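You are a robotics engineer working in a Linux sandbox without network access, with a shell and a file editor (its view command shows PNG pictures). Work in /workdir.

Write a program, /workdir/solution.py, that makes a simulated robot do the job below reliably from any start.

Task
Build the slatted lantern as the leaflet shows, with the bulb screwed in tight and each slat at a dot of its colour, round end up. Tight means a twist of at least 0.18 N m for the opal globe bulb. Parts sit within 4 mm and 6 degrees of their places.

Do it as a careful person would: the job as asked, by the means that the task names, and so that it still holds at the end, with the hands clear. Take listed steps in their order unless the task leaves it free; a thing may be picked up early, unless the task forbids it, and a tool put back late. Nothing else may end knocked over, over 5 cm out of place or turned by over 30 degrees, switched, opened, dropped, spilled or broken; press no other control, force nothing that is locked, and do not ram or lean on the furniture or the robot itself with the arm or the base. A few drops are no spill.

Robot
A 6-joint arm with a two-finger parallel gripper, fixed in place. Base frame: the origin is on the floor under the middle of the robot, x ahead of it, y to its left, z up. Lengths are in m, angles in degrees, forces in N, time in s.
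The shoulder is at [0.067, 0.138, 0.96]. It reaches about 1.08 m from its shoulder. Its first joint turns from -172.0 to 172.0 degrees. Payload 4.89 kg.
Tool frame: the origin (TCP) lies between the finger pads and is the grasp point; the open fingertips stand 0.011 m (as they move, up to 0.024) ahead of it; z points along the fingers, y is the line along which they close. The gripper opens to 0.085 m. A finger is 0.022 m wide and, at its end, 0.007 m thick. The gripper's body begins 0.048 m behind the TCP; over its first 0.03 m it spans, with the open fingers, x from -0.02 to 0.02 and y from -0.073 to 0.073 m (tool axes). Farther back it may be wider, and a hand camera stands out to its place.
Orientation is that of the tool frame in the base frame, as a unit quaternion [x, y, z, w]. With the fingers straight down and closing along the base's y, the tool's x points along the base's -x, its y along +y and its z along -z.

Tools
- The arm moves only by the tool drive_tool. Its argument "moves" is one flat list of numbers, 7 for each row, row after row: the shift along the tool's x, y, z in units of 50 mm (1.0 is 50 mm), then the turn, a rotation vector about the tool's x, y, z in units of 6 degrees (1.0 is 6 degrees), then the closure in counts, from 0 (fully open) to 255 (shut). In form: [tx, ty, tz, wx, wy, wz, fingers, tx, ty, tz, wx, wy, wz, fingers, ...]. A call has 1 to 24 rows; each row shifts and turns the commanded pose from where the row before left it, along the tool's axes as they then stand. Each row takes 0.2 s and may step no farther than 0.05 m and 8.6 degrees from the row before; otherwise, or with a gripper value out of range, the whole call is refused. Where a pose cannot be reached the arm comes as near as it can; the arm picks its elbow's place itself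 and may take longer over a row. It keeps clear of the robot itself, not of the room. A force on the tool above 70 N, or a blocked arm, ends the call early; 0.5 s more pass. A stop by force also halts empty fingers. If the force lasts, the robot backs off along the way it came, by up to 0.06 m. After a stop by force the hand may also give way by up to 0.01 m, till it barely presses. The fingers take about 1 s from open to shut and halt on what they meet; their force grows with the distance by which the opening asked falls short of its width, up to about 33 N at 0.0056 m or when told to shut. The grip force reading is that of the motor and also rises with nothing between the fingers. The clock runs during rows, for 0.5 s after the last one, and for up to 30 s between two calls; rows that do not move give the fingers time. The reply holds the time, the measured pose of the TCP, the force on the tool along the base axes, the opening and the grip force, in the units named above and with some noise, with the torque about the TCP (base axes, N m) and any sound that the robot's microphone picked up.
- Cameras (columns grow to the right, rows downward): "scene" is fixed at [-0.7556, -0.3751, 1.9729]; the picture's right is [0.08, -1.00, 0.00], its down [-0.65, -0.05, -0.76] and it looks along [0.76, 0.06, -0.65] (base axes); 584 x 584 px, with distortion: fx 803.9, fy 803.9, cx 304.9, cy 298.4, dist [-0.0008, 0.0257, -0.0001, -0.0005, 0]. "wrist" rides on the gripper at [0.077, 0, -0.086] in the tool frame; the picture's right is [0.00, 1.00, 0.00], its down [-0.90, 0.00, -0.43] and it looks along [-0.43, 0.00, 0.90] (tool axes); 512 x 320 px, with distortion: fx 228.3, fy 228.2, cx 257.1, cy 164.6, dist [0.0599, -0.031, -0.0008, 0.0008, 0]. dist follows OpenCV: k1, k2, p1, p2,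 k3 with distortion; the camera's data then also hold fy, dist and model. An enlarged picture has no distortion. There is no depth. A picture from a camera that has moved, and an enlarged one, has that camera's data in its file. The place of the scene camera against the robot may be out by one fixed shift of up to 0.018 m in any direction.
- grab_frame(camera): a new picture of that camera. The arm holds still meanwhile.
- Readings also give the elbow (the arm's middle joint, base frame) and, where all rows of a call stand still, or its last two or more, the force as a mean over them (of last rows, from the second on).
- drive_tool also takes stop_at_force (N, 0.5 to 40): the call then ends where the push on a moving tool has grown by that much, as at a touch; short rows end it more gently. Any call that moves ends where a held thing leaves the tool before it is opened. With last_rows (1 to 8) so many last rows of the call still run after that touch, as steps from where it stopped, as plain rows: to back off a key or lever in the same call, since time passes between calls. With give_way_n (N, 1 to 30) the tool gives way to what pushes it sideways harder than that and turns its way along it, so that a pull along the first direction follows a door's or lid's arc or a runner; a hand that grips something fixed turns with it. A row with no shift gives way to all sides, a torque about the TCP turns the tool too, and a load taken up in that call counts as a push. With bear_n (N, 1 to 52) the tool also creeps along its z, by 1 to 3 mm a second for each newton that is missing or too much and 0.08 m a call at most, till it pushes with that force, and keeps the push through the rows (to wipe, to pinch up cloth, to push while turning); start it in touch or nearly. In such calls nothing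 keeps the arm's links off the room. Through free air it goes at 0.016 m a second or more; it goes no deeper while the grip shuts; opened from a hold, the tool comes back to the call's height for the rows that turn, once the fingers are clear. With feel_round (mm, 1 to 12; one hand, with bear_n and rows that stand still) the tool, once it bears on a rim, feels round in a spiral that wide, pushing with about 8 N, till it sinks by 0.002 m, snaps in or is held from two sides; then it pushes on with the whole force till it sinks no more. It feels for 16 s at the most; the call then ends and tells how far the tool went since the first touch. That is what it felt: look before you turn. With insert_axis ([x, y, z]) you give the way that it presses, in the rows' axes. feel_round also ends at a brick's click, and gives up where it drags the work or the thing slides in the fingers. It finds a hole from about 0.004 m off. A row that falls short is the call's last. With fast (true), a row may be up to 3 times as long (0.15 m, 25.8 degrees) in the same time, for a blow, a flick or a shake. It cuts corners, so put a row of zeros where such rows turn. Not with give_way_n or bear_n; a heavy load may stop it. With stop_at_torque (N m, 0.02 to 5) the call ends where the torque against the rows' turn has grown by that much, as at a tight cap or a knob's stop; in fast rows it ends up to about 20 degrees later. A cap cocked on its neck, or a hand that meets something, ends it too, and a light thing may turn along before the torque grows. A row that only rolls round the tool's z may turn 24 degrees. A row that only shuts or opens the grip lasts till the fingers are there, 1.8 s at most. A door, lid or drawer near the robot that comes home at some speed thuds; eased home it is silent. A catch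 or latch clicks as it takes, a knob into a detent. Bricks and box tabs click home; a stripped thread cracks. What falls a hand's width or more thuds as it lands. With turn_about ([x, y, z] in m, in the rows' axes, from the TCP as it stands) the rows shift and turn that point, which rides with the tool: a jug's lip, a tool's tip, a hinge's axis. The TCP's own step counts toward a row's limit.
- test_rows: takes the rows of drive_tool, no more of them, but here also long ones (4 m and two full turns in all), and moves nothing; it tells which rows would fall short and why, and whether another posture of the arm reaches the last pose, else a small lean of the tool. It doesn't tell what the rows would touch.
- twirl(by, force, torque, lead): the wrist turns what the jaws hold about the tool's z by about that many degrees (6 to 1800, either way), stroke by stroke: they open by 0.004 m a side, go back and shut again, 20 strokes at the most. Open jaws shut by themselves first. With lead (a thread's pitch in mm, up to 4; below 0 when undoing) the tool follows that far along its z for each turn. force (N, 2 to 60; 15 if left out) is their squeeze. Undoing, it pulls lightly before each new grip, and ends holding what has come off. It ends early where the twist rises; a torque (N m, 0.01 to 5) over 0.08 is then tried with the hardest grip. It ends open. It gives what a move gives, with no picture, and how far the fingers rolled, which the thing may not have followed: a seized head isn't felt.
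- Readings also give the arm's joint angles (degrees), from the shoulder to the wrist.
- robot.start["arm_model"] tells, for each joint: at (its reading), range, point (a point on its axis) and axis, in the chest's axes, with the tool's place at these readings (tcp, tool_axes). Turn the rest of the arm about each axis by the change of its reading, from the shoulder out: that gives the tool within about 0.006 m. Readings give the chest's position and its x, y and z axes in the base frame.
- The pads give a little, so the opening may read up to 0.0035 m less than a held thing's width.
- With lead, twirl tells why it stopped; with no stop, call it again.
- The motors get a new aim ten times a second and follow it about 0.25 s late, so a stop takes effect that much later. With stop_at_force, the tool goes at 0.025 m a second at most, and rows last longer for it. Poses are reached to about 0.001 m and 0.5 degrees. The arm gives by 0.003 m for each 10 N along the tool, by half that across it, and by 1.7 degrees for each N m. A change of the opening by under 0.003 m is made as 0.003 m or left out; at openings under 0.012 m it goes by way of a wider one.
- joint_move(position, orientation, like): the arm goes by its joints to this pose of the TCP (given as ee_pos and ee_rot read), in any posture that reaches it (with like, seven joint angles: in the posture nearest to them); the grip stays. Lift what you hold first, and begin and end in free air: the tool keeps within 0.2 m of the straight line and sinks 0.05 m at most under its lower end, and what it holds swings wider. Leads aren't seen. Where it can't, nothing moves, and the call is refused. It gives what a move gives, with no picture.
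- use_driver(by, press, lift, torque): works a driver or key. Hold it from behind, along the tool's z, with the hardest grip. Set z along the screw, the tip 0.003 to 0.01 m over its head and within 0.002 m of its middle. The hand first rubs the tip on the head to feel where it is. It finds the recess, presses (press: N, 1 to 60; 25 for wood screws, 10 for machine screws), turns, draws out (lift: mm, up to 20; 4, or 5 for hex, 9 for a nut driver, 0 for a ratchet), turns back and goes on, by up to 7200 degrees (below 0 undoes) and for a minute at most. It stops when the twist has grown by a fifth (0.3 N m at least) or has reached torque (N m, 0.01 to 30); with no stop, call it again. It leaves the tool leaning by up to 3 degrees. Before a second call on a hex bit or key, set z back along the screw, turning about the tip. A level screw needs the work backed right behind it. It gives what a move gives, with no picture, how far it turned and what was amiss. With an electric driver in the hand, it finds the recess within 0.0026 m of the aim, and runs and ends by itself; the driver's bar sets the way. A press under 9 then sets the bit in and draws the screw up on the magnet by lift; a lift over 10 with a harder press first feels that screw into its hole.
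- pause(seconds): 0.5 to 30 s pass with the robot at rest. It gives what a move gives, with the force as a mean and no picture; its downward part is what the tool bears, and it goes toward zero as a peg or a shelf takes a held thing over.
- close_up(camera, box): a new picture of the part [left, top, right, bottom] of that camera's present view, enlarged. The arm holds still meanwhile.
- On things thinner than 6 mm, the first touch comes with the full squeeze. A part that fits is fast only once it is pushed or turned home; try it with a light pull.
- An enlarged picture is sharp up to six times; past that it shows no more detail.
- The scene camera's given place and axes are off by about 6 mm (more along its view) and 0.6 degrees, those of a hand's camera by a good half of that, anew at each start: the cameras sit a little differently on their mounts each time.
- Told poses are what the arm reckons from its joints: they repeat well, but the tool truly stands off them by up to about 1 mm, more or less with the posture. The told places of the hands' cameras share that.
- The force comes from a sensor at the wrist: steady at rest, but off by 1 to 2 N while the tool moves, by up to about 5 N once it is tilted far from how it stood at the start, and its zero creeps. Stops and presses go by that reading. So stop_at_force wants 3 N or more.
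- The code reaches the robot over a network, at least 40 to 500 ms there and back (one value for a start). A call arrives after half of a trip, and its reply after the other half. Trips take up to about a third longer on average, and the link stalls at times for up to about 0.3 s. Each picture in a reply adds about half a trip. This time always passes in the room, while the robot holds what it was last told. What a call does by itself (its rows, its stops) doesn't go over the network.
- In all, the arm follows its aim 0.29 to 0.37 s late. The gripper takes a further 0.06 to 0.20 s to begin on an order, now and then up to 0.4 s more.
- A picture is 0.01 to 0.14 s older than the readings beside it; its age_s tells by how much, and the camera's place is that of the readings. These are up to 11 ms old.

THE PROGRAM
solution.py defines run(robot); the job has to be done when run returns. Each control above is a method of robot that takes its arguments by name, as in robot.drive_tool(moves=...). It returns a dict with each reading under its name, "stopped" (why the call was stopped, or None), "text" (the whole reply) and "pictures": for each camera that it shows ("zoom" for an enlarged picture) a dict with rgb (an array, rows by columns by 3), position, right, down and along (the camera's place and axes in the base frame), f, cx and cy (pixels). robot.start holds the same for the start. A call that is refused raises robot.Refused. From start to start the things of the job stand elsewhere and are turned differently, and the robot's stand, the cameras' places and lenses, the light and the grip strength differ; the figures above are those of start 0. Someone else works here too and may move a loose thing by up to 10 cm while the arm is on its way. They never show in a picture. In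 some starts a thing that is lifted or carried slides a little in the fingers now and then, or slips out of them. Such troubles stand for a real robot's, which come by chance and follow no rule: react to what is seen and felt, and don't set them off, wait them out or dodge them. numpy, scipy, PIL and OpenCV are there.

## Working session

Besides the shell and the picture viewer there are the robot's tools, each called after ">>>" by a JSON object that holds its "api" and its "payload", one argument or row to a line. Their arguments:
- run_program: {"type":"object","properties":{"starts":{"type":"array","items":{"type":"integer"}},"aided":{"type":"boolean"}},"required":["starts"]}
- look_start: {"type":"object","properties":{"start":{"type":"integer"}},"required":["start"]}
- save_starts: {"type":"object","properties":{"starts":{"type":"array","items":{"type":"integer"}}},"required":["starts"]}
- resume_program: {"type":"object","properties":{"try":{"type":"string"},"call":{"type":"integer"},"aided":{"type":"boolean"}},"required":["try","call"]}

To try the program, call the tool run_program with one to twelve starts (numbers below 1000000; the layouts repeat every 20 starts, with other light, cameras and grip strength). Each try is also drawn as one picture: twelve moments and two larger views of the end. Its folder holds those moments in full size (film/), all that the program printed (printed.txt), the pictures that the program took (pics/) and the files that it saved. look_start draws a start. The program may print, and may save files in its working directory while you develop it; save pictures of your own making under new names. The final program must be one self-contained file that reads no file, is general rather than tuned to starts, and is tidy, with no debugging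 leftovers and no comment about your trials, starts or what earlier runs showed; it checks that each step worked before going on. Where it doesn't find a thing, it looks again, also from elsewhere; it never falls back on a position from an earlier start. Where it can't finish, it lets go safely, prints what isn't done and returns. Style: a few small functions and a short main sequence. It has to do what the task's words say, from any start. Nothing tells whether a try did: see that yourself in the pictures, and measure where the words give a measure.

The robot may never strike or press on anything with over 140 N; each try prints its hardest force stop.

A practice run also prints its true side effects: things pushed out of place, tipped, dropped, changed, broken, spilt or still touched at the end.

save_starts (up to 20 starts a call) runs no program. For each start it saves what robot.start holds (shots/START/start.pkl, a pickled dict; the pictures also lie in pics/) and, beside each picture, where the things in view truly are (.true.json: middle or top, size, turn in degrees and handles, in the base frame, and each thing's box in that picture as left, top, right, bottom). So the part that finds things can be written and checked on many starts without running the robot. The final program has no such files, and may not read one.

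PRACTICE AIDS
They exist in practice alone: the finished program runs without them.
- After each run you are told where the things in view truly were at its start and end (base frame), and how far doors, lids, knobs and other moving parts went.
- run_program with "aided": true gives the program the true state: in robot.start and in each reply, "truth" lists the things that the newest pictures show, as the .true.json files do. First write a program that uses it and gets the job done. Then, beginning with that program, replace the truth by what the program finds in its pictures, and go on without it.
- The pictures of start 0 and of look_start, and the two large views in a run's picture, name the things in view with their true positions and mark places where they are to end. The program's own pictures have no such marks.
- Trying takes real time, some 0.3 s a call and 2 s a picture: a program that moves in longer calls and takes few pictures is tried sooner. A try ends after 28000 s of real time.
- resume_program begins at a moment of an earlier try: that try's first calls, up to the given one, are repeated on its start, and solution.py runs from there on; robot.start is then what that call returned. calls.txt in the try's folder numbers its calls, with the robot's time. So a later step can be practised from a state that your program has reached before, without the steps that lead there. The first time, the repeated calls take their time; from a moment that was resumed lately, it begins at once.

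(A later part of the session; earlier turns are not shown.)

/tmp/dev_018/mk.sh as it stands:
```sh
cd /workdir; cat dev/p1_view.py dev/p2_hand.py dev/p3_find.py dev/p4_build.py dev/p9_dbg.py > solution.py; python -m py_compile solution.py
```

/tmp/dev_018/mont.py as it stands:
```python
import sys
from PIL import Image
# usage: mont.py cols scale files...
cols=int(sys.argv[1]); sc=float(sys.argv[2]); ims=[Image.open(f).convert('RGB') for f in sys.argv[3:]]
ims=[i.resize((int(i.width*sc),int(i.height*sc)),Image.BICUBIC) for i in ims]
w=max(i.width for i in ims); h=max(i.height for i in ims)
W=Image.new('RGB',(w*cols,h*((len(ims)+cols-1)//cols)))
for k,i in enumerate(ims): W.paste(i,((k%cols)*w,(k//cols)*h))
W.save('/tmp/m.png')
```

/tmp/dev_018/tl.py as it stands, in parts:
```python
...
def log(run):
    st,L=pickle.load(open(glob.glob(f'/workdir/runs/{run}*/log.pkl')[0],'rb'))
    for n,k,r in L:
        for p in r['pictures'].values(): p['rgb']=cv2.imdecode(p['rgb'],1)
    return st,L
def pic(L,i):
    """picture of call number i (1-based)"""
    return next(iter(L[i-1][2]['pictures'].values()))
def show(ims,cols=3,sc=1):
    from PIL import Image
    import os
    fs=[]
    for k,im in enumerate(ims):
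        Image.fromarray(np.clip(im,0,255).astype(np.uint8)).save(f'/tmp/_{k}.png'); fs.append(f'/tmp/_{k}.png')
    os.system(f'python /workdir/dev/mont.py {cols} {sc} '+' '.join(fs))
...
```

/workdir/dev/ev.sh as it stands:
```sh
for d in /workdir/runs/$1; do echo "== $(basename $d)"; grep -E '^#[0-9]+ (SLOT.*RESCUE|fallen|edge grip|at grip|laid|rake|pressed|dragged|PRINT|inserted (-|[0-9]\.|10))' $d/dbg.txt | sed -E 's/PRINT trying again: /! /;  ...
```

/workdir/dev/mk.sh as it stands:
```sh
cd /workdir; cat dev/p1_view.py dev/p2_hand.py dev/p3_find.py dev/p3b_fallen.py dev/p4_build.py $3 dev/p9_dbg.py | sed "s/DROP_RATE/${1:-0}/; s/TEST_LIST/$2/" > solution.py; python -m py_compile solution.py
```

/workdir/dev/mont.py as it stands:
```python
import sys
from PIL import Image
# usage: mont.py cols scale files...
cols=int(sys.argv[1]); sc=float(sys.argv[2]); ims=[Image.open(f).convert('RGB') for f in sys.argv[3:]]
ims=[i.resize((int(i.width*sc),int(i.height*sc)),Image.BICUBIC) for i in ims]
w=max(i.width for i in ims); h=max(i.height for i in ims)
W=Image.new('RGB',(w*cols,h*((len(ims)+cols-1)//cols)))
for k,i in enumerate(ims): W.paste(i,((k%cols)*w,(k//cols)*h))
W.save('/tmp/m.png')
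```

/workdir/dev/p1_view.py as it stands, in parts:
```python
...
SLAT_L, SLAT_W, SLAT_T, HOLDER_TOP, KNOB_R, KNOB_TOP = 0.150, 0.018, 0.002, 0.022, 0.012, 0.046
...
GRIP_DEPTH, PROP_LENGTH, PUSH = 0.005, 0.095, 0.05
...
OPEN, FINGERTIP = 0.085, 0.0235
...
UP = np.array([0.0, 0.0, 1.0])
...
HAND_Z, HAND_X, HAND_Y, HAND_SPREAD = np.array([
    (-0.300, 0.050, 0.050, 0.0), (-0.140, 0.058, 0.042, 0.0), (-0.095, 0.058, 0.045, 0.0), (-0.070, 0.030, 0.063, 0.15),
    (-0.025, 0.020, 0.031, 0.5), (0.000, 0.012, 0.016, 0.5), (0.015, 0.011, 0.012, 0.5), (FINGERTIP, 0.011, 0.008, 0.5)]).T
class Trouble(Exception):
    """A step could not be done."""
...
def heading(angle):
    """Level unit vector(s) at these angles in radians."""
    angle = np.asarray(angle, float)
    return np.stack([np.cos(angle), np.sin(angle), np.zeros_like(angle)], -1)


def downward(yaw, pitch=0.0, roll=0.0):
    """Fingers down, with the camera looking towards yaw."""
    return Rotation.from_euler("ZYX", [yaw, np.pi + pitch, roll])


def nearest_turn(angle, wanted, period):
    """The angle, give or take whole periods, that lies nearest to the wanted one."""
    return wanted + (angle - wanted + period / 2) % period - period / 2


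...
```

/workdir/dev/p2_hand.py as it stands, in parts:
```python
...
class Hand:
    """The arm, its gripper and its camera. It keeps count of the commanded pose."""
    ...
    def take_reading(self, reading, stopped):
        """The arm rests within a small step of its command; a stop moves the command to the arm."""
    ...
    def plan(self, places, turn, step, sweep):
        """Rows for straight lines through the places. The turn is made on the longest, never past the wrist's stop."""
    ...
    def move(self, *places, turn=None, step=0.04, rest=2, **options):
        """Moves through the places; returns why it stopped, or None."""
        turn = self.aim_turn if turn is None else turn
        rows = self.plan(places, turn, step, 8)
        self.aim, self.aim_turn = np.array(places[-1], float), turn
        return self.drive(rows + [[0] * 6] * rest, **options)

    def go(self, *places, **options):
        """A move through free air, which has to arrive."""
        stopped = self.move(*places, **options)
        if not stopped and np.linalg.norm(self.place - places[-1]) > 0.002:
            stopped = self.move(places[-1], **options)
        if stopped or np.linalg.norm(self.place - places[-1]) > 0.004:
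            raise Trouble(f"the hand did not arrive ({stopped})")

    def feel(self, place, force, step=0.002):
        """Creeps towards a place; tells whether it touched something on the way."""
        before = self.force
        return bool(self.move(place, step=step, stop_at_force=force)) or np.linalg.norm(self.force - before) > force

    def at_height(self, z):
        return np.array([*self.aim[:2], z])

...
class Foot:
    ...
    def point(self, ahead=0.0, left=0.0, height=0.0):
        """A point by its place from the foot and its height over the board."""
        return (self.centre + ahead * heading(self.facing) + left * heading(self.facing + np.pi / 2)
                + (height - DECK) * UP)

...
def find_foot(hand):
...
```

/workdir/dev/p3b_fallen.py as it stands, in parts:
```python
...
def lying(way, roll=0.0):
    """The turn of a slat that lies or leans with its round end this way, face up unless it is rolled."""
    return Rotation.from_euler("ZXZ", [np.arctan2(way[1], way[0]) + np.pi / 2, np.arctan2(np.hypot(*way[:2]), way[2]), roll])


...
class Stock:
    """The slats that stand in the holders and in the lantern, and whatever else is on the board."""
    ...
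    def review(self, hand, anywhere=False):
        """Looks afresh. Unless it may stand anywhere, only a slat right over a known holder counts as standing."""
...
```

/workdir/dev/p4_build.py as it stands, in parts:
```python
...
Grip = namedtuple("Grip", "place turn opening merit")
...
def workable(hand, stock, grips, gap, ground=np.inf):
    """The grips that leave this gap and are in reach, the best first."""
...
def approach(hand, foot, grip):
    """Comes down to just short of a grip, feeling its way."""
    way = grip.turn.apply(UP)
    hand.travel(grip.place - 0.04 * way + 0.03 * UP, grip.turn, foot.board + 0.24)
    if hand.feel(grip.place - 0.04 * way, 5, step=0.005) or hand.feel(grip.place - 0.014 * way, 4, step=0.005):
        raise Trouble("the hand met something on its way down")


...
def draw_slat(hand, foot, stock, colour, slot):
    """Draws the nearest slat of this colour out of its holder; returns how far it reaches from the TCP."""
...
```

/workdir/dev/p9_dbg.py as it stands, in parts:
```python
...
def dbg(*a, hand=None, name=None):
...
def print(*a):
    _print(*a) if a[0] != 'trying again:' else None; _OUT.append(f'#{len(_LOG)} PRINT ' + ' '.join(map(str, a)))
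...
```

View /workdir/runs/041_start50/film.png

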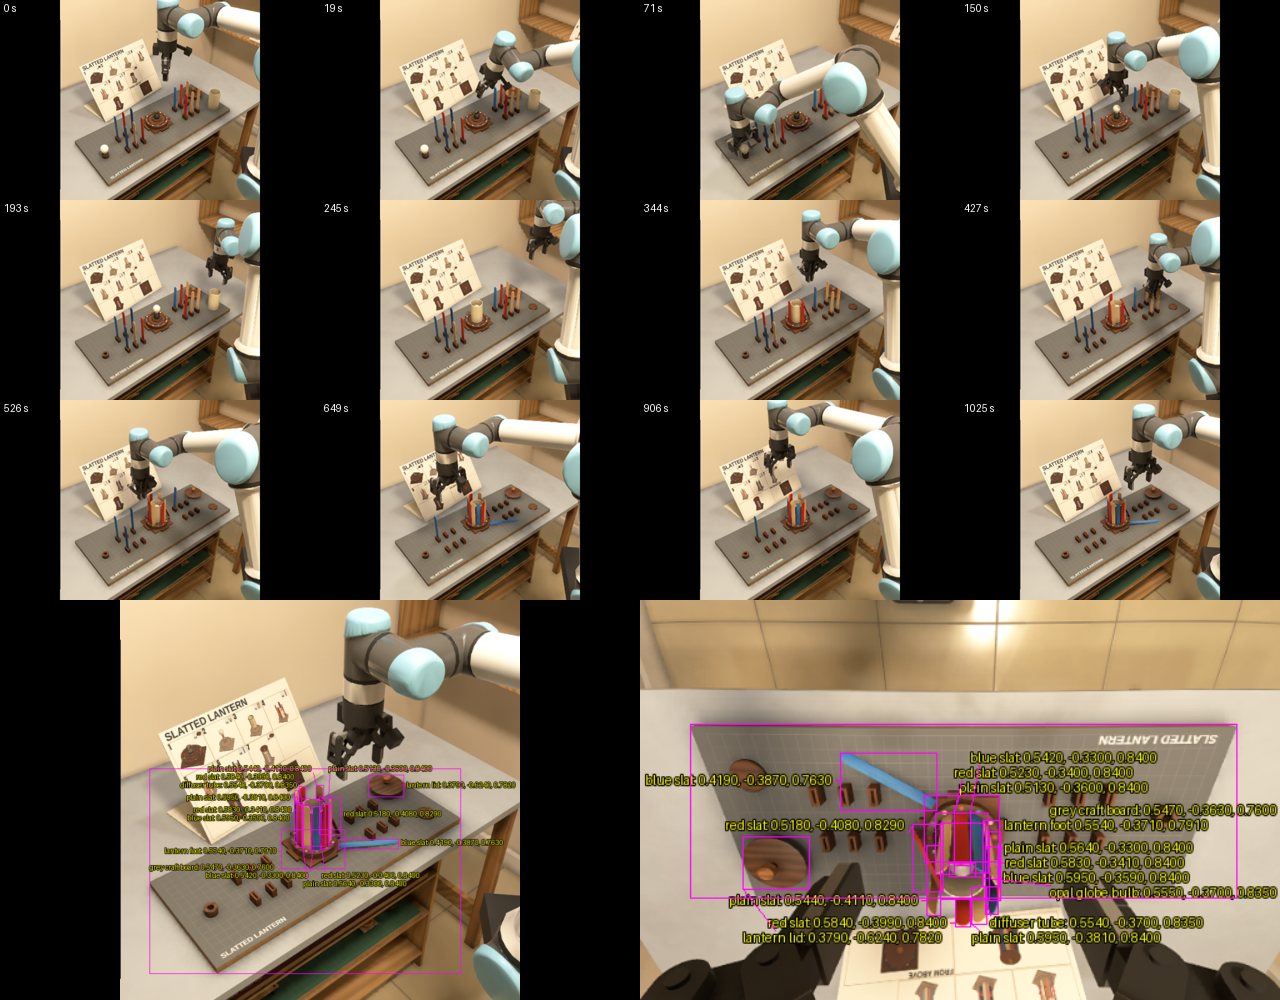

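```bash
cd /workdir; cat > /tmp/b.py <<'E'
from tl import *
ims=[]
for s,calls in (('54',(283,289)),('54',(360,366)),('59',(309,315)),('38',(172,178))):
    st,L=log('041_start'+s)
    idx=[i for i in range(calls[0]-2,calls[1]+1) if L[i-1][0]=='close_up']
    ims+= [pic(L,idx[k])['rgb'] for k in (0,-1)]
show(ims,4,0.62)
E
/tmp/py /tmp/b.py; for f in runs/0[2-4]*/dbg.txt; do awk -v f=$(basename $(dirname $f)) '/ fallen /{t=$0; sub(/.*tilt /,"",t); sub(/ way.*/,"",t)} / edge grip /{g=$0; sub(/.*edge grip /,"",g); sub(/ way.*/,"",g); on=1} on&&/ at grip /{a=$0; sub(/.*at grip /,"",a)} on&&/ taken /{w=$0; sub(/.*\| w /,"",w); sub(/ .*/,"",w)} on&&(/ laid /||/PRINT/){r=($0~/ laid /)?"OK":substr($0,index($0,"again")+7,60); print f, "lie",t, g, a, "w",w, r; on=0;w="";a=""}' $f; done | sed -E 's/the hand did not arrive .stopped in//; s/\.([0-9])[0-9]\b/.\1/g; s/: the held.*//' | cut -c1-140
```

```text
021_start0 lie 94.0 roll -8.9 true [([0.392, -0.285, 0.763], 94)] [0.0 22.5 -35.0] tilt 9.8 rest -0.5 [-0.1 0.1 0.5] [-0.2 -0.8 0.8] w 18.0 
021_start0 lie #572 PRINT trying again: the fallen slat is not between the fingers [0.0 22.5 -10.0] tilt 9.3 rest -0.3 [0.1 0.1 -1.9] [0.3 -
021_start0 lie #734 PRINT trying again: the fallen slat is not between the fingers [0.0 22.5 -25.0] tilt 3.2 rest -0.1 [0.5 0.7 -1.3] [0.2 -
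021_start0 lie #805 PRINT trying again: the fallen slat is not between the fingers [0.0 22.5 60.0] tilt 11.7 rest -0.1 [-0.2 -0.3 2.7] [1.4 
021_start2 lie 104.1 roll 7.4 true [([0.435, -0.3, 0.778], 104), ([0.511, -0.422, 0.764], 93)] [0.0 22.5 -55.0] tilt 16.1 rest -0.3 [0.4 -1.
021_start2 lie 94.3 roll -10.5 true [([0.535, -0.328, 0.859], 11), ([0.511, -0.423, 0.764], 93)] [0.0 17.5 -30.0] tilt 11.3 rest -0.1 [-1.4 
021_start3 lie #259 PRINT trying again: the fallen slat is not between the fingers [-0.0 22.5 -55.0] tilt 8.9 rest -1.4 [-0.1 -0.2 -2.2] [0.
021_start3 lie #303 PRINT trying again: the fallen slat is not between the fingers [-0.0 22.5 -45.0] tilt 6.9 rest -1.4 [0.4 1.0 -1.1] [0.1 
021_start3 lie #347 PRINT trying again: the fallen slat is not between the fingers [0.0 22.5 -30.0] tilt 5.7 rest -1.4 [-0.9 1.0 -1.3] [-0.4
021_start3 lie #418 PRINT trying again: the fallen slat is not between the fingers [0.0 22.5 -40.0] tilt 4.7 rest -1.4 [-0.8 0.1 -1.0] [0.3 
021_start3 lie #577 PRINT trying again: the fallen slat is not between the fingers [0.0 22.5 35.0] tilt 1.4 rest -0.1 [0.2 -0.9 1.3] [0.0 -0
021_start3 lie 30.5 roll -1.5 true [([0.607, -0.322, 0.824], 31)] [0.0 15.1 -1.2] tilt 29.4 rest -0.1 [0.2 0.4 3.2] [-0.1 -0.6 -0.4] w 18.1 
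021_start3 lie 90.1 roll -0.0 true [([0.5, -0.498, 0.7], 90)] [0.0 22.5 20.0] tilt 0.1 rest -0.1  w  the hand did not arrive (out of reach)
021_start3 lie 90.3 roll 0.1 true [([0.5, -0.498, 0.7], 90)] [0.0 22.5 20.0] tilt 0.4 rest -0.1  w  the hand did not arrive (out of reach)
022_start3 lie 90.3 11 [-0.0 18.5 -60.0] tilt 0.3 [0.2 -0.1 -0.8] [-0.3 -0.1 0.0] w 18.1 OK
022_start3 lie 59.0 11 [0.0 18.5 -45.0] tilt 30.9 [0.6 0.4 -0.6] [-0.4 -0.5 -0.2] w 18.1 OK
022_start3 lie 59.9 11 [0.0 18.5 -45.0] tilt 30.0 [0.0 0.4 0.1] [-0.4 -0.3 0.3] w 18.1 OK
022_start3 lie 59.7 11 [0.0 18.5 -45.0] tilt 30.2 [0.6 -0.0 -0.5] [-0.6 -0.2 -0.6] w 18.1 OK
022_start3 lie 57.9 11 [-0.0 18.5 -45.0] tilt 32.1 [0.7 -0.8 -0.7] [-0.2 -0.1 -0.3] w 18.1 OK
022_start3 lie 58.7 11 [0.0 18.5 -45.0] tilt 31.3 [1.1 -0.1 -0.0] [0.2 0.1 -0.1] w 18.1 OK
022_start3 lie 61.7 11 [0.0 16.0 -5.7] tilt 1.7 [0.6 -0.5 0.4] [0.1 -0.5 0.3] w 18.1 OK
022_start3 lie 61.9 11 [-0.0 16.0 -5.7] tilt 1.9 [0.0 -0.4 0.8] [0.2 0.1 0.1] w 18.1 OK
022_start6 lie #497 PRINT trying again: the fallen slat is not between the fingers 12 [0.0 18.5 60.0] tilt 0.4 [1.5 -1.5 -2.9] [-0.4 -0.4 1.
022_start6 lie #565 PRINT trying again: the fallen slat is not between the fingers 12 [-0.0 18.5 60.0] tilt 0.0 [-0.9 -0.6 -3.0] [-0.4 -0.4 
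022_start6 lie #633 PRINT trying again: the fallen slat is not between the fingers 12 [0.0 18.5 60.0] tilt 0.1 [1.2 -0.5 -2.8] [-0.4 -0.4 2.
026_start2 lie 76.9 4 [0.0 20.8 -52.3] tilt 6.9 [0.4 0.2 -0.0] [0.0 0.4 1.0] w 18.0 OK
026_start2 lie 89.8 4 [-0.0 20.8 -57.7] tilt 20.1 [-0.1 -0.4 -3.8] [0.4 0.8 4.0] w 18.0 OK
026_start2 lie 22.2 4 [0.0 16.2 14.8] tilt 7.7 [-0.6 -0.6 -0.7] [0.0 -0.1 1.0] w 18.0 OK
026_start2 lie 86.9 4 [0.0 20.8 -2.2] tilt 33.0 [0.9 -0.2 0.5] [-0.3 0.8 1.7] w 18.0 OK
026_start5 lie 89.8 3 [0.0 20.8 -47.7] tilt 20.1 [-0.0 -0.3 -3.4] [-0.1 0.1 3.0] w 18.0 OK
026_start5 lie 116.7 3 [-0.0 20.8 -57.7] tilt 56.7 [0.5 -0.4 -1.5] [2.0 0.1 -1.4] w 18.0  row 5
026_start6 lie 11.4 4 [-0.0 16.2 24.8] tilt 18.5 [-0.3 0.1 -0.1] [-0.1 -0.3 -1.0] w 18.0 OK
029_start1 lie 81.7 [0.0 20.8 -7.7] tilt 28.3  w  the hand met something on its way down
029_start1 lie 86.9 [0.0 20.8 -7.7] tilt 23.0  w  the hand did not arrive (None)
029_start1 lie 89.5 [-0.0 19.4 -31.1] tilt 44.5  w  the hand met something on its way down
029_start1 lie 87.3 [0.0 19.4 -31.1] tilt 42.3  w  the hand met something on its way down
029_start1 lie 89.9 [0.0 20.8 -27.7] tilt 29.9  w  the hand met something on its way down
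029_start1 lie 90.1 [0.0 19.4 58.8] tilt 45.1  w  the hand met something on its way down
029_start17 lie 89.9 [0.0 20.8 -57.7] tilt 20.0 [-0.0 0.2 -4.2] [-1.9 -0.7 2.2] w 18.0 OK
029_start17 lie 87.0 [-0.0 20.8 -7.7] tilt 22.9 [-0.3 -0.1 -0.2] [0.6 0.2 3.2] w 18.0 OK
029_start17 lie 90.6 [-0.0 20.8 -32.3] tilt 20.6 [-0.3 0.1 -3.7] [0.1 1.7 4.9] w 18.0 OK
029_start18 lie 85.3 [0.0 20.8 -37.7] tilt 24.7 [0.0 0.5 -0.5] [-0.9 0.7 3.1] w 18.0 OK
029_start18 lie 92.5 [0.0 20.8 37.7] tilt 22.5 [0.7 -0.4 -1.0] [1.0 0.7 3.0] w 18.0 OK
029_start18 lie #1807 PRINT trying again: the fallen slat is not between the fingers [0.0 20.8 32.3] tilt 24.2 [0.7 -0.1 -1.5] [-0.3 0.6 3.1
029_start18 lie 90.1 [0.0 20.8 37.7] tilt 29.8 [-0.6 0.2 -5.4] [-0.8 0.5 3.5] w 16.8 OK
029_start18 lie 80.8 [-0.0 20.8 32.2] tilt 20.8 [1.1 -0.5 -0.2] [0.9 0.1 1.4] w 18.0  row 5
029_start18 lie 90.1 [0.0 20.8 37.7] tilt 20.1 [-0.5 -0.2 -2.0] [1.2 1.4 4.7] w 17.2  row 4
029_start18 lie 89.2 [0.0 20.8 42.3] tilt 20.7 [-0.7 0.4 -3.1] [1.6 0.5 3.2] w 18.0 OK
029_start5 lie 89.8 [-0.0 20.8 -47.7] tilt 20.1 [-0.4 -0.9 -3.0] [-1.8 -0.6 5.8] w 18.0 OK
029_start7 lie 89.7 [0.0 19.4 68.8] tilt 44.7 [-0.1 -0.3 -0.4] [0.2 1.5 -1.0] w 18.1 OK
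029_start7 lie 90.2 [-0.0 20.8 -37.7] tilt 19.7 [-0.9 -0.5 -3.1] [1.2 0.9 1.5] w 18.1 OK
031_start17 lie 90.3 [0.0 20.8 -37.7] tilt 30.3 [0.3 0.6 -4.0] [-3.0 0.5 1.7] w 18.0  row 18
031_start17 lie 89.8 [0.0 20.8 -37.7] tilt 20.2 [0.4 -0.4 -3.7] [-1.6 1.9 3.6] w 18.0 OK
033_start7 lie 89.7 [-0.0 19.4 68.8] tilt 44.7 [-0.2 0.1 -1.3] [0.0 1.0 -1.0] w 18.1 OK
033_start7 lie 89.9 [0.0 20.8 52.2] tilt 29.9 [0.7 -0.6 -3.1] [0.7 0.0 4.2] w 18.1 OK
034_start7 lie 85.3 [-0.0 20.8 -57.7] tilt 24.6 [-0.8 -0.3 -1.6] [1.0 1.0 1.5] w 18.1 OK
036_start37 lie 90.1 [0.0 20.8 62.2] tilt 30.1 [-0.5 -0.4 -4.2] [-0.7 -0.2 1.8] w 17.9 OK
036_start37 lie 98.9 [0.0 20.8 2.2] tilt 38.9 [0.4 -0.6 -1.2] [-1.2 0.2 -0.9] w 17.9 OK
037_start26 lie 96.9 [0.0 20.8 -2.2] tilt 23.0 [-0.7 -0.3 -1.1] [2.8 0.3 -1.1] w 18.2 OK
041_start38 lie 89.5 [-0.0 20.8 42.2] tilt 29.7 [-1.2 -1.0 -1.6] [-0.5 0.0 2.5] w 17.6  row 4
041_start38 lie 90.4 [0.0 20.8 42.2] tilt 30.4 [0.3 -0.6 -5.1] [-0.8 0.2 2.4] w 18.1  row 4
041_start38 lie 90.3 [0.0 20.8 42.2] tilt 30.3 [-0.7 -1.3 -4.2] [-0.7 -0.5 2.5] w 18.1 OK
041_start50 lie 92.3 [-0.0 19.4 68.8] tilt 47.3 [-0.4 0.0 -3.2] [1.8 1.3 0.9] w 18.2 OK
041_start54 lie 90.2 [-0.0 19.4 68.8] tilt 45.2 [-0.7 -0.1 -4.1] [1.3 0.6 3.4] w 18.0  row 4
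041_start54 lie 90.0 [-0.0 19.4 68.8] tilt 45.0 [-0.5 -0.1 -3.6] [1.6 0.2 2.3] w 18.0  row 5
041_start54 lie 90.1 [0.0 19.4 68.8] tilt 45.1 [0.6 0.8 -4.0] [1.0 1.3 3.0] w 18.0  row 4
041_start54 lie 90.2 [-0.0 19.4 68.8] tilt 45.2 [0.3 -0.1 -4.4] [0.8 -1.0 3.1] w 18.0  row 4
041_start54 lie 90.3 [0.0 19.4 68.8] tilt 45.3 [0.7 0.0 -3.7] [0.4 -0.5 3.3] w 18.0  row 5
041_start54 lie 90.5 [0.0 19.4 68.8] tilt 45.5 [-0.4 0.3 -4.5] [0.1 0.4 2.5] w 18.0  row 5
041_start54 lie 90.4 [-0.0 20.8 -57.7] tilt 19.5 [0.8 -0.3 -2.5] [-1.4 -0.6 1.0] w 18.0 the hand did not arrive (out of reach)
041_start54 lie 92.6 [-0.0 20.8 42.2] tilt 32.6 [0.2 0.6 -0.2] [1.3 0.7 0.5] w 18.0 OK
041_start59 lie 90.3 [-0.0 19.4 68.8] tilt 45.3 [0.4 -0.7 -3.8] [3.5 2.5 2.6] w 17.2 OK
```

View /tmp/m.png

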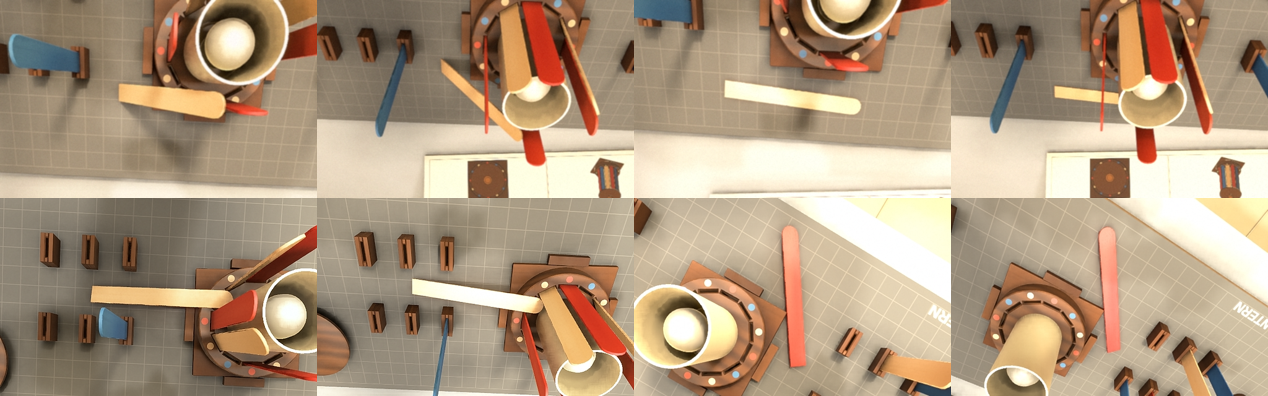

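```bash
cd /workdir; cat > dev/x_pinch2.py <<'E'


def run(robot):
    hand = Hand(robot); foot = find_foot(hand); stock = Stock(foot); rng = np.random.default_rng()
    dbg("foot", foot.centre * 1e3, np.degrees(foot.angle), np.degrees(foot.facing), hand.mount[:3] * 1e3, np.degrees(hand.mount[3:]))
    stock.review(hand, anywhere=True)
    stock.slats["red"] = [min(stock.slats["red"], key=lambda t: np.linalg.norm(t - foot.point(-0.07, -0.13)))]
    draw_slat(hand, foot, stock, "red", 0)
    z = hand.aim[2] - foot.board
    hand.go(foot.point(-0.12, -0.13, z), step=0.02)
    rows = hand.plan([foot.point(-0.12, -0.03, z)], hand.aim_turn, 0.02, 8)
    reading = robot.drive_tool(moves=[float(x) for i, row in enumerate(rows) for x in (*row, 255 if i < 1 else 215)])
    hand.opening = 0.03; hand.take_reading(reading, "x")
    for trial in range(TRIALS):
        hand.move(hand.at_height(max(hand.aim[2], foot.board + 0.16)), rest=0)
        hand.go(foot.point(-0.12, 0, 0.2), turn=downward(foot.facing - np.pi / 2))
        T = [t for t in robot.grab_frame(camera="wrist")["truth"] if t["name"] == "red slat" and t["tilt"] > 60]
        if not T: dbg("GONE"); break
        t = T[0]; middle = np.array([*t["centre"][:2], foot.board + 0.002]); rel = Rotation.from_euler("z", -foot.facing).apply(middle - foot.point())
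        way = nearest_turn(np.radians(t["yaw"] + 90), foot.facing + np.pi / 2, np.pi)
        turn = lying(heading(way))
        slant, along, extra, squeeze = CHOICE(rng)
        along *= rng.choice([-1, 1]); slant *= rng.choice([-1, 1])
        grips = []
        for side in (-90, 90):
            held = turn * Rotation.from_euler("XZ", [90 + slant, side], degrees=True)
            corner = min(held.apply([[x, 0, FINGERTIP] for x in (-HAND_X[-1], HAND_X[-1])]), key=lambda c: c @ turn.apply([0, 1, 0]))
            grips.append(Grip(middle + turn.apply([0, -GRIP_DEPTH, along]) - corner, held, SLAT_W + 0.010, 0))
        grip = next(workable(hand, stock, grips, 0.003), None)
        if grip is None: dbg("NOROOM", slant, along, rel * 1e3); continue
        result, w, f = "ok", 0, 0
        try:
            hand.opening = grip.opening
            approach(hand, foot, grip)
            hand.feel(grip.place - 0.003 * UP, 3, step=0.001)
            hand.move(hand.aim - extra * UP, rest=3)
            w = hand.grip(SLAT_W - squeeze); f = hand.force[2]
            if abs(w - SLAT_W) > 0.0015: raise Trouble("width")
            at = hand.place
            hand.go(hand.aim + 0.02 * UP, step=0.005, rest=0)
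            hand.go(hand.at_height(foot.board + 0.1), step=0.03)
            hand.go(hand.aim, turn=Rotation.from_rotvec(turn.apply([0.4 * np.sign(along + 1e-6) * -1, 0, 0])) * grip.turn)
            hand.go(hand.aim, turn=grip.turn)
            back = at + (foot.point(-0.12) - middle) * (1 - UP)
            hand.go(back + 0.03 * UP); hand.feel(back + 0.002 * UP, 4, step=0.005)
        except Trouble as trouble:
            result = str(trouble)[-60:-42] if "left" not in str(trouble) else "lost" + str(trouble).split("row")[1][:3]
        dbg("TRIAL", slant, along * 1e3, extra * 1e3, squeeze * 1e3, w * 1e3, f, t["tilt"], result or "width")
        hand.grip(0.03)


TRIALS = 55
def CHOICE(rng):
    return rng.choice([8, 14, 20, 30, 45]), rng.choice([0, 0.03, 0.06]), rng.choice([0.0, 0.001, 0.002]), rng.choice([0.0015, 0.003, 0.006])
E
sh dev/mk.sh 0 "" dev/x_pinch2.py
```

```text
(no output)
```

>>> {"api": "run_program", "payload": {
  "starts": [54,38,2,8],
  "aided": true
}}

```text
start 54: the program ran to its end; ended at 1886 s after 977 calls; force stops 0; side effects: none; picture: runs/042_start54/film.png
truly, at the start (base frame, m): diffuser tube middle [0.271, -0.597, 0.809], turned -135.0 degrees; red slat middle [0.687, -0.33, 0.834], turned -45.0 degrees; plain slat middle [0.387, -0.517, 0.834], turned -45.0 degrees; blue slat middle [0.657, -0.36, 0.834], turned -45.0 degrees; red slat middle [0.417, -0.487, 0.834], turned -45.0 degrees; plain slat middle [0.357, -0.546, 0.834], turned -45.0 degrees; blue slat middle [0.717, -0.3, 0.834], turned -45.0 degrees; red slat middle [0.601, -0.303, 0.834], turned -45.0 degrees; plain slat middle [0.414, -0.603, 0.834], turned -45.0 degrees; blue slat middle [0.473, -0.544, 0.834], turned -45.0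 degrees; red slat middle [0.444, -0.573, 0.834], turned -45.0 degrees; plain slat middle [0.63, -0.273, 0.834], turned -45.0 degrees; blue slat middle [0.66, -0.244, 0.834], turned -45.0 degrees; lantern lid middle [0.379, -0.694, 0.782], turned -135.0 degrees; opal globe bulb middle [0.748, -0.205, 0.791], turned -135.0 degrees; lantern foot middle [0.554, -0.441, 0.791], turned -135.0 degrees
truly, at the end (base frame, m): diffuser tube middle [0.271, -0.597, 0.809], turned -135.0 degrees; red slat middle [0.687, -0.33, 0.834], turned -45.0 degrees; plain slat middle [0.387, -0.517, 0.834], turned -45.0 degrees; blue slat middle [0.657, -0.36, 0.834], turned -45.0 degrees; red slat middle [0.469, -0.356, 0.76], turned 127.0 degrees; plain slat middle [0.357, -0.547, 0.834], turned -45.0 degrees; blue slat middle [0.716, -0.301, 0.834], turned -45.0 degrees; red slat middle [0.6, -0.304, 0.834], turned -45.0 degrees; plain slat middle [0.414, -0.603, 0.834], turned -45.0 degrees; blue slat middle [0.473, -0.544, 0.834], turned -45.0 degrees; red slat middle [0.443, -0.574, 0.834], turned -45.0 degrees; plain slat middle [0.63, -0.274, 0.834], turned -45.0 degrees; blue slat middle [0.66, -0.244, 0.834], turned -45.0 degrees; lantern lid middle [0.379, -0.695, 0.782], turned -135.0 degrees; opal globe bulb middle [0.748, -0.205, 0.791], turned -135.0 degrees; grey craft board middle [0.547, -0.434, 0.76], turned -135.0 degrees

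start 38: the program ran to its end; ended at 2034 s after 1024 calls; force stops 0; side effects: none; picture: runs/042_start38/film.png
truly, at the start (base frame, m): diffuser tube middle [0.378, -0.42, 0.809], turned -135.0 degrees; red slat middle [0.793, -0.153, 0.834], turned -45.0 degrees; plain slat middle [0.493, -0.34, 0.834], turned -45.0 degrees; blue slat middle [0.763, -0.183, 0.834], turned -45.0 degrees; red slat middle [0.523, -0.31, 0.834], turned -45.0 degrees; plain slat middle [0.463, -0.37, 0.834], turned -45.0 degrees; blue slat middle [0.823, -0.123, 0.834], turned -45.0 degrees; red slat middle [0.707, -0.126, 0.834], turned -45.0 degrees; plain slat middle [0.52, -0.426, 0.834], turned -45.0 degrees; blue slat middle [0.579, -0.367, 0.834], turned -45.0 degrees; red slat middle [0.55, -0.396, 0.834], turned -45.0 degrees; plain slat middle [0.736, -0.097, 0.834], turned -45.0 degrees; blue slat middle [0.766, -0.067, 0.834], turned -45.0 degrees; lantern lid middle [0.485, -0.518, 0.782], turned -135.0 degrees; opal globe bulb middle [0.855, -0.028, 0.791], turned -135.0 degrees
truly, at the end (base frame, m): diffuser tube middle [0.378, -0.42, 0.809], turned -135.0 degrees; red slat middle [0.793, -0.154, 0.834], turned -45.0 degrees; plain slat middle [0.493, -0.34, 0.834], turned -45.0 degrees; blue slat middle [0.763, -0.183, 0.834], turned -45.0 degrees; red slat middle [0.575, -0.178, 0.76], turned 146.0 degrees; blue slat middle [0.822, -0.124, 0.834], turned -45.0 degrees; red slat middle [0.706, -0.127, 0.834], turned -45.0 degrees; plain slat middle [0.52, -0.426, 0.834], turned -45.0 degrees; blue slat middle [0.579, -0.367, 0.834], turned -45.0 degrees; red slat middle [0.549, -0.397, 0.834], turned -45.0 degrees; plain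 slat middle [0.736, -0.097, 0.834], turned -45.0 degrees; blue slat middle [0.766, -0.067, 0.834], turned -45.0 degrees; lantern lid middle [0.485, -0.518, 0.782], turned -135.0 degrees; opal globe bulb middle [0.855, -0.028, 0.791], turned -135.0 degrees; grey craft board middle [0.653, -0.257, 0.76], turned -135.0 degrees; lantern foot middle [0.661, -0.265, 0.791], turned -135.0 degrees

start 2: the program ran to its end; ended at 1925 s after 1004 calls; force stops 0; side effects: none; picture: runs/042_start2/film.png
truly, at the start (base frame, m): diffuser tube middle [0.272, -0.455, 0.809], turned -135.0 degrees; red slat middle [0.687, -0.188, 0.834], turned -45.0 degrees; plain slat middle [0.387, -0.375, 0.834], turned -45.0 degrees; blue slat middle [0.657, -0.218, 0.834], turned -45.0 degrees; red slat middle [0.417, -0.345, 0.834], turned -45.0 degrees; plain slat middle [0.357, -0.405, 0.834], turned -45.0 degrees; blue slat middle [0.717, -0.159, 0.834], turned -45.0 degrees; red slat middle [0.601, -0.162, 0.834], turned -45.0 degrees; plain slat middle [0.414, -0.461, 0.834], turned -45.0 degrees; blue slat middle [0.473, -0.402, 0.834], turned -45.0 degrees; red slat middle [0.444, -0.432, 0.834], turned -45.0 degrees; plain slat middle [0.63, -0.132, 0.834], turned -45.0 degrees; blue slat middle [0.66, -0.102, 0.834], turned -45.0 degrees; lantern lid middle [0.379, -0.553, 0.782], turned -135.0 degrees; opal globe bulb middle [0.748, -0.063, 0.791], turned -135.0 degrees; lantern foot middle [0.554, -0.3, 0.791], turned -135.0 degrees
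truly, at the end (base frame, m): diffuser tube middle [0.272, -0.455, 0.809], turned -135.0 degrees; red slat middle [0.687, -0.189, 0.834], turned -45.0 degrees; plain slat middle [0.387, -0.376, 0.834], turned -45.0 degrees; blue slat middle [0.657, -0.219, 0.834], turned -45.0 degrees; red slat middle [0.47, -0.217, 0.76], turned -43.0 degrees; plain slat middle [0.357, -0.405, 0.834], turned -45.0 degrees; blue slat middle [0.716, -0.159, 0.834], turned -45.0 degrees; red slat middle [0.6, -0.162, 0.834], turned -45.0 degrees; plain slat middle [0.414, -0.462, 0.834], turned -45.0 degrees; blue slat middle [0.473, -0.402, 0.834], turned -45.0 degrees; red slat middle [0.443, -0.432, 0.834], turned -45.0 degrees; plain slat middle [0.63, -0.132, 0.834], turned -45.0 degrees; blue slat middle [0.66, -0.103, 0.834], turned -45.0 degrees; lantern lid middle [0.379, -0.553, 0.782], turned -135.0 degrees; opal globe bulb middle [0.749, -0.063, 0.791], turned -135.0 degrees; grey craft board middle [0.547, -0.293, 0.76], turned -135.0 degrees

start 8: the program ran to its end; ended at 2062 s after 1008 calls; force stops 0; side effects: none; picture: runs/042_start8/film.png
truly, at the start (base frame, m): diffuser tube middle [0.377, -0.491, 0.809], turned -135.0 degrees; red slat middle [0.793, -0.224, 0.834], turned -45.0 degrees; plain slat middle [0.493, -0.411, 0.834], turned -45.0 degrees; blue slat middle [0.763, -0.254, 0.834], turned -45.0 degrees; red slat middle [0.523, -0.381, 0.834], turned -45.0 degrees; plain slat middle [0.463, -0.44, 0.834], turned -45.0 degrees; blue slat middle [0.823, -0.194, 0.834], turned -45.0 degrees; red slat middle [0.707, -0.197, 0.834], turned -45.0 degrees; plain slat middle [0.52, -0.497, 0.834], turned -45.0 degrees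; blue slat middle [0.579, -0.438, 0.834], turned -45.0 degrees; red slat middle [0.55, -0.467, 0.834], turned -45.0 degrees; plain slat middle [0.736, -0.167, 0.834], turned -45.0 degrees; blue slat middle [0.766, -0.138, 0.834], turned -45.0 degrees; lantern lid middle [0.485, -0.588, 0.782], turned -135.0 degrees; opal globe bulb middle [0.854, -0.099, 0.791], turned -135.0 degrees
truly, at the end (base frame, m): diffuser tube middle [0.378, -0.491, 0.809], turned -135.0 degrees; red slat middle [0.793, -0.224, 0.834], turned -45.0 degrees; plain slat middle [0.493, -0.411, 0.834], turned -45.0 degrees; blue slat middle [0.763, -0.254, 0.834], turned -45.0 degrees; red slat middle [0.575, -0.25, 0.76], turned -45.0 degrees; plain slat middle [0.463, -0.441, 0.834], turned -45.0 degrees; blue slat middle [0.822, -0.195, 0.834], turned -45.0 degrees; plain slat middle [0.52, -0.497, 0.834], turned -45.0 degrees; blue slat middle [0.579, -0.438, 0.834], turned -45.0 degrees; red slat middle [0.549, -0.468, 0.834], turned -45.0 degrees; lantern lid middle [0.485, -0.588, 0.782], turned -135.0 degrees; grey craft board middle [0.653, -0.328, 0.76], turned -135.0 degrees; lantern foot middle [0.66, -0.335, 0.791], turned -135.0 degrees; slatted lantern leaflet middle [0.829, -0.58, 0.873], turned -141.0 degrees
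```

```bash
cd /workdir; cat > dev/pin.py <<'E'
import sys,glob,numpy as np,collections
R=[]
for f in sorted(glob.glob(f'/workdir/runs/{sys.argv[1]}*/dbg.txt')):
    t=open(f).read(); print(f.split('/')[3],t.count('TRIAL'),t.count('NOROOM'),t.count('GONE'))
    for l in t.split('\n'):
        if ' TRIAL ' in l:
            p=l.split(); R.append(dict(slant=abs(float(p[2])),along=abs(float(p[3])),rel=np.sign(float(p[2])*float(p[3]))+0,extra=float(p[4]),sq=float(p[5]),w=float(p[6]),f=float(p[7]),tilt=p[8],res=' '.join(p[9:]),run=f.split('/')[3]))
print(collections.Counter(r['res'] for r in R))
for keys in (('run',),('slant',),('along',),('rel',),('extra',),('sq',),('slant','extra'),('slant','sq'),('extra','sq')):
    D=collections.defaultdict(list)
    for r in R: D[tuple(r[k] for k in keys)].append(r['res']=='ok')
    print(keys,'  '.join(f"{'/'.join(f'{x:g}' if not isinstance(x,str) else x for x in k)}:{sum(v)}/{len(v)}" for k,v in sorted(D.items())))
for e in sorted({r['extra'] for r in R}): print('extra',e,'force',np.percentile([r['f'] for r in R if r['extra']==e],[10,50,90]))
E
python dev/pin.py 042
```

```text
042_start2 48 7 0
042_start38 51 4 0
042_start54 47 8 0
042_start8 48 7 0
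Counter({'ok': 174, 'lost 4:': 12, 'lost 5:': 6, 'width': 1, 'lost 1:': 1})
('run',) 042_start2:44/48  042_start38:42/51  042_start54:42/47  042_start8:46/48
('slant',) 8:41/45  14:40/41  20:45/48  30:35/39  45:13/21
('along',) 0:56/61  30:66/72  60:52/61
('rel',) -1:58/69  0:56/61  1:60/64
('extra',) 0:57/63  1:55/61  2:62/70
('sq',) 1.5:69/81  3:57/60  6:48/53
('slant', 'extra') 8/0:14/15  8/1:9/11  8/2:18/19  14/0:12/12  14/1:17/18  14/2:11/11  20/0:10/11  20/1:14/14  20/2:21/23  30/0:17/19  30/1:11/12  30/2:7/8  45/0:4/6  45/1:4/6  45/2:5/9
('slant', 'sq') 8/1.5:16/17  8/3:17/18  8/6:8/10  14/1.5:19/19  14/3:6/6  14/6:15/16  20/1.5:21/21  20/3:13/14  20/6:11/13  30/1.5:9/13  30/3:15/15  30/6:11/11  45/1.5:4/11  45/3:6/7  45/6:3/3
('extra', 'sq') 0/1.5:23/27  0/3:18/20  0/6:16/16  1/1.5:19/22  1/3:22/22  1/6:14/17  2/1.5:27/32  2/3:17/18  2/6:18/20
extra 0.0 force [0.38 2.   3.8 ]
extra 1.0 force [2.4 4.3 6.5]
extra 2.0 force [4.47 6.7  9.31]
```

```bash
cd /workdir; ls; ls dev; wc -l dev/*.py; cat dev/mk.sh
```

```text
__pycache__
dev
pics
runs
shots
solution.py
start0
base.py
cal0.py
ev.sh
mk.sh
mont.py
old
p1_view.py
p2_hand.py
p3_find.py
p3b_fallen.py
p4_build.py
p9_dbg.py
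pics.py
pin.py
replay.py
rv.sh
tl.py
x_drop.py
x_many.py
x_pinch.py
x_pinch2.py
x_push.py
x_resume.py
x_round.py
x_rounds.py
    67 dev/base.py
    57 dev/cal0.py
     9 dev/mont.py
   180 dev/p1_view.py
   212 dev/p2_hand.py
   165 dev/p3_find.py
   212 dev/p3b_fallen.py
   445 dev/p4_build.py
    66 dev/p9_dbg.py
     9 dev/pics.py
    13 dev/pin.py
    18 dev/replay.py
    35 dev/tl.py
    30 dev/x_drop.py
    21 dev/x_many.py
    25 dev/x_pinch.py
    54 dev/x_pinch2.py
    41 dev/x_push.py
    15 dev/x_resume.py
    29 dev/x_round.py
     4 dev/x_rounds.py
  1707 total
cd /workdir; cat dev/p1_view.py dev/p2_hand.py dev/p3_find.py dev/p3b_fallen.py dev/p4_build.py $3 dev/p9_dbg.py | sed "s/DROP_RATE/${1:-0}/; s/TEST_LIST/$2/" > solution.py; python -m py_compile solution.py
```

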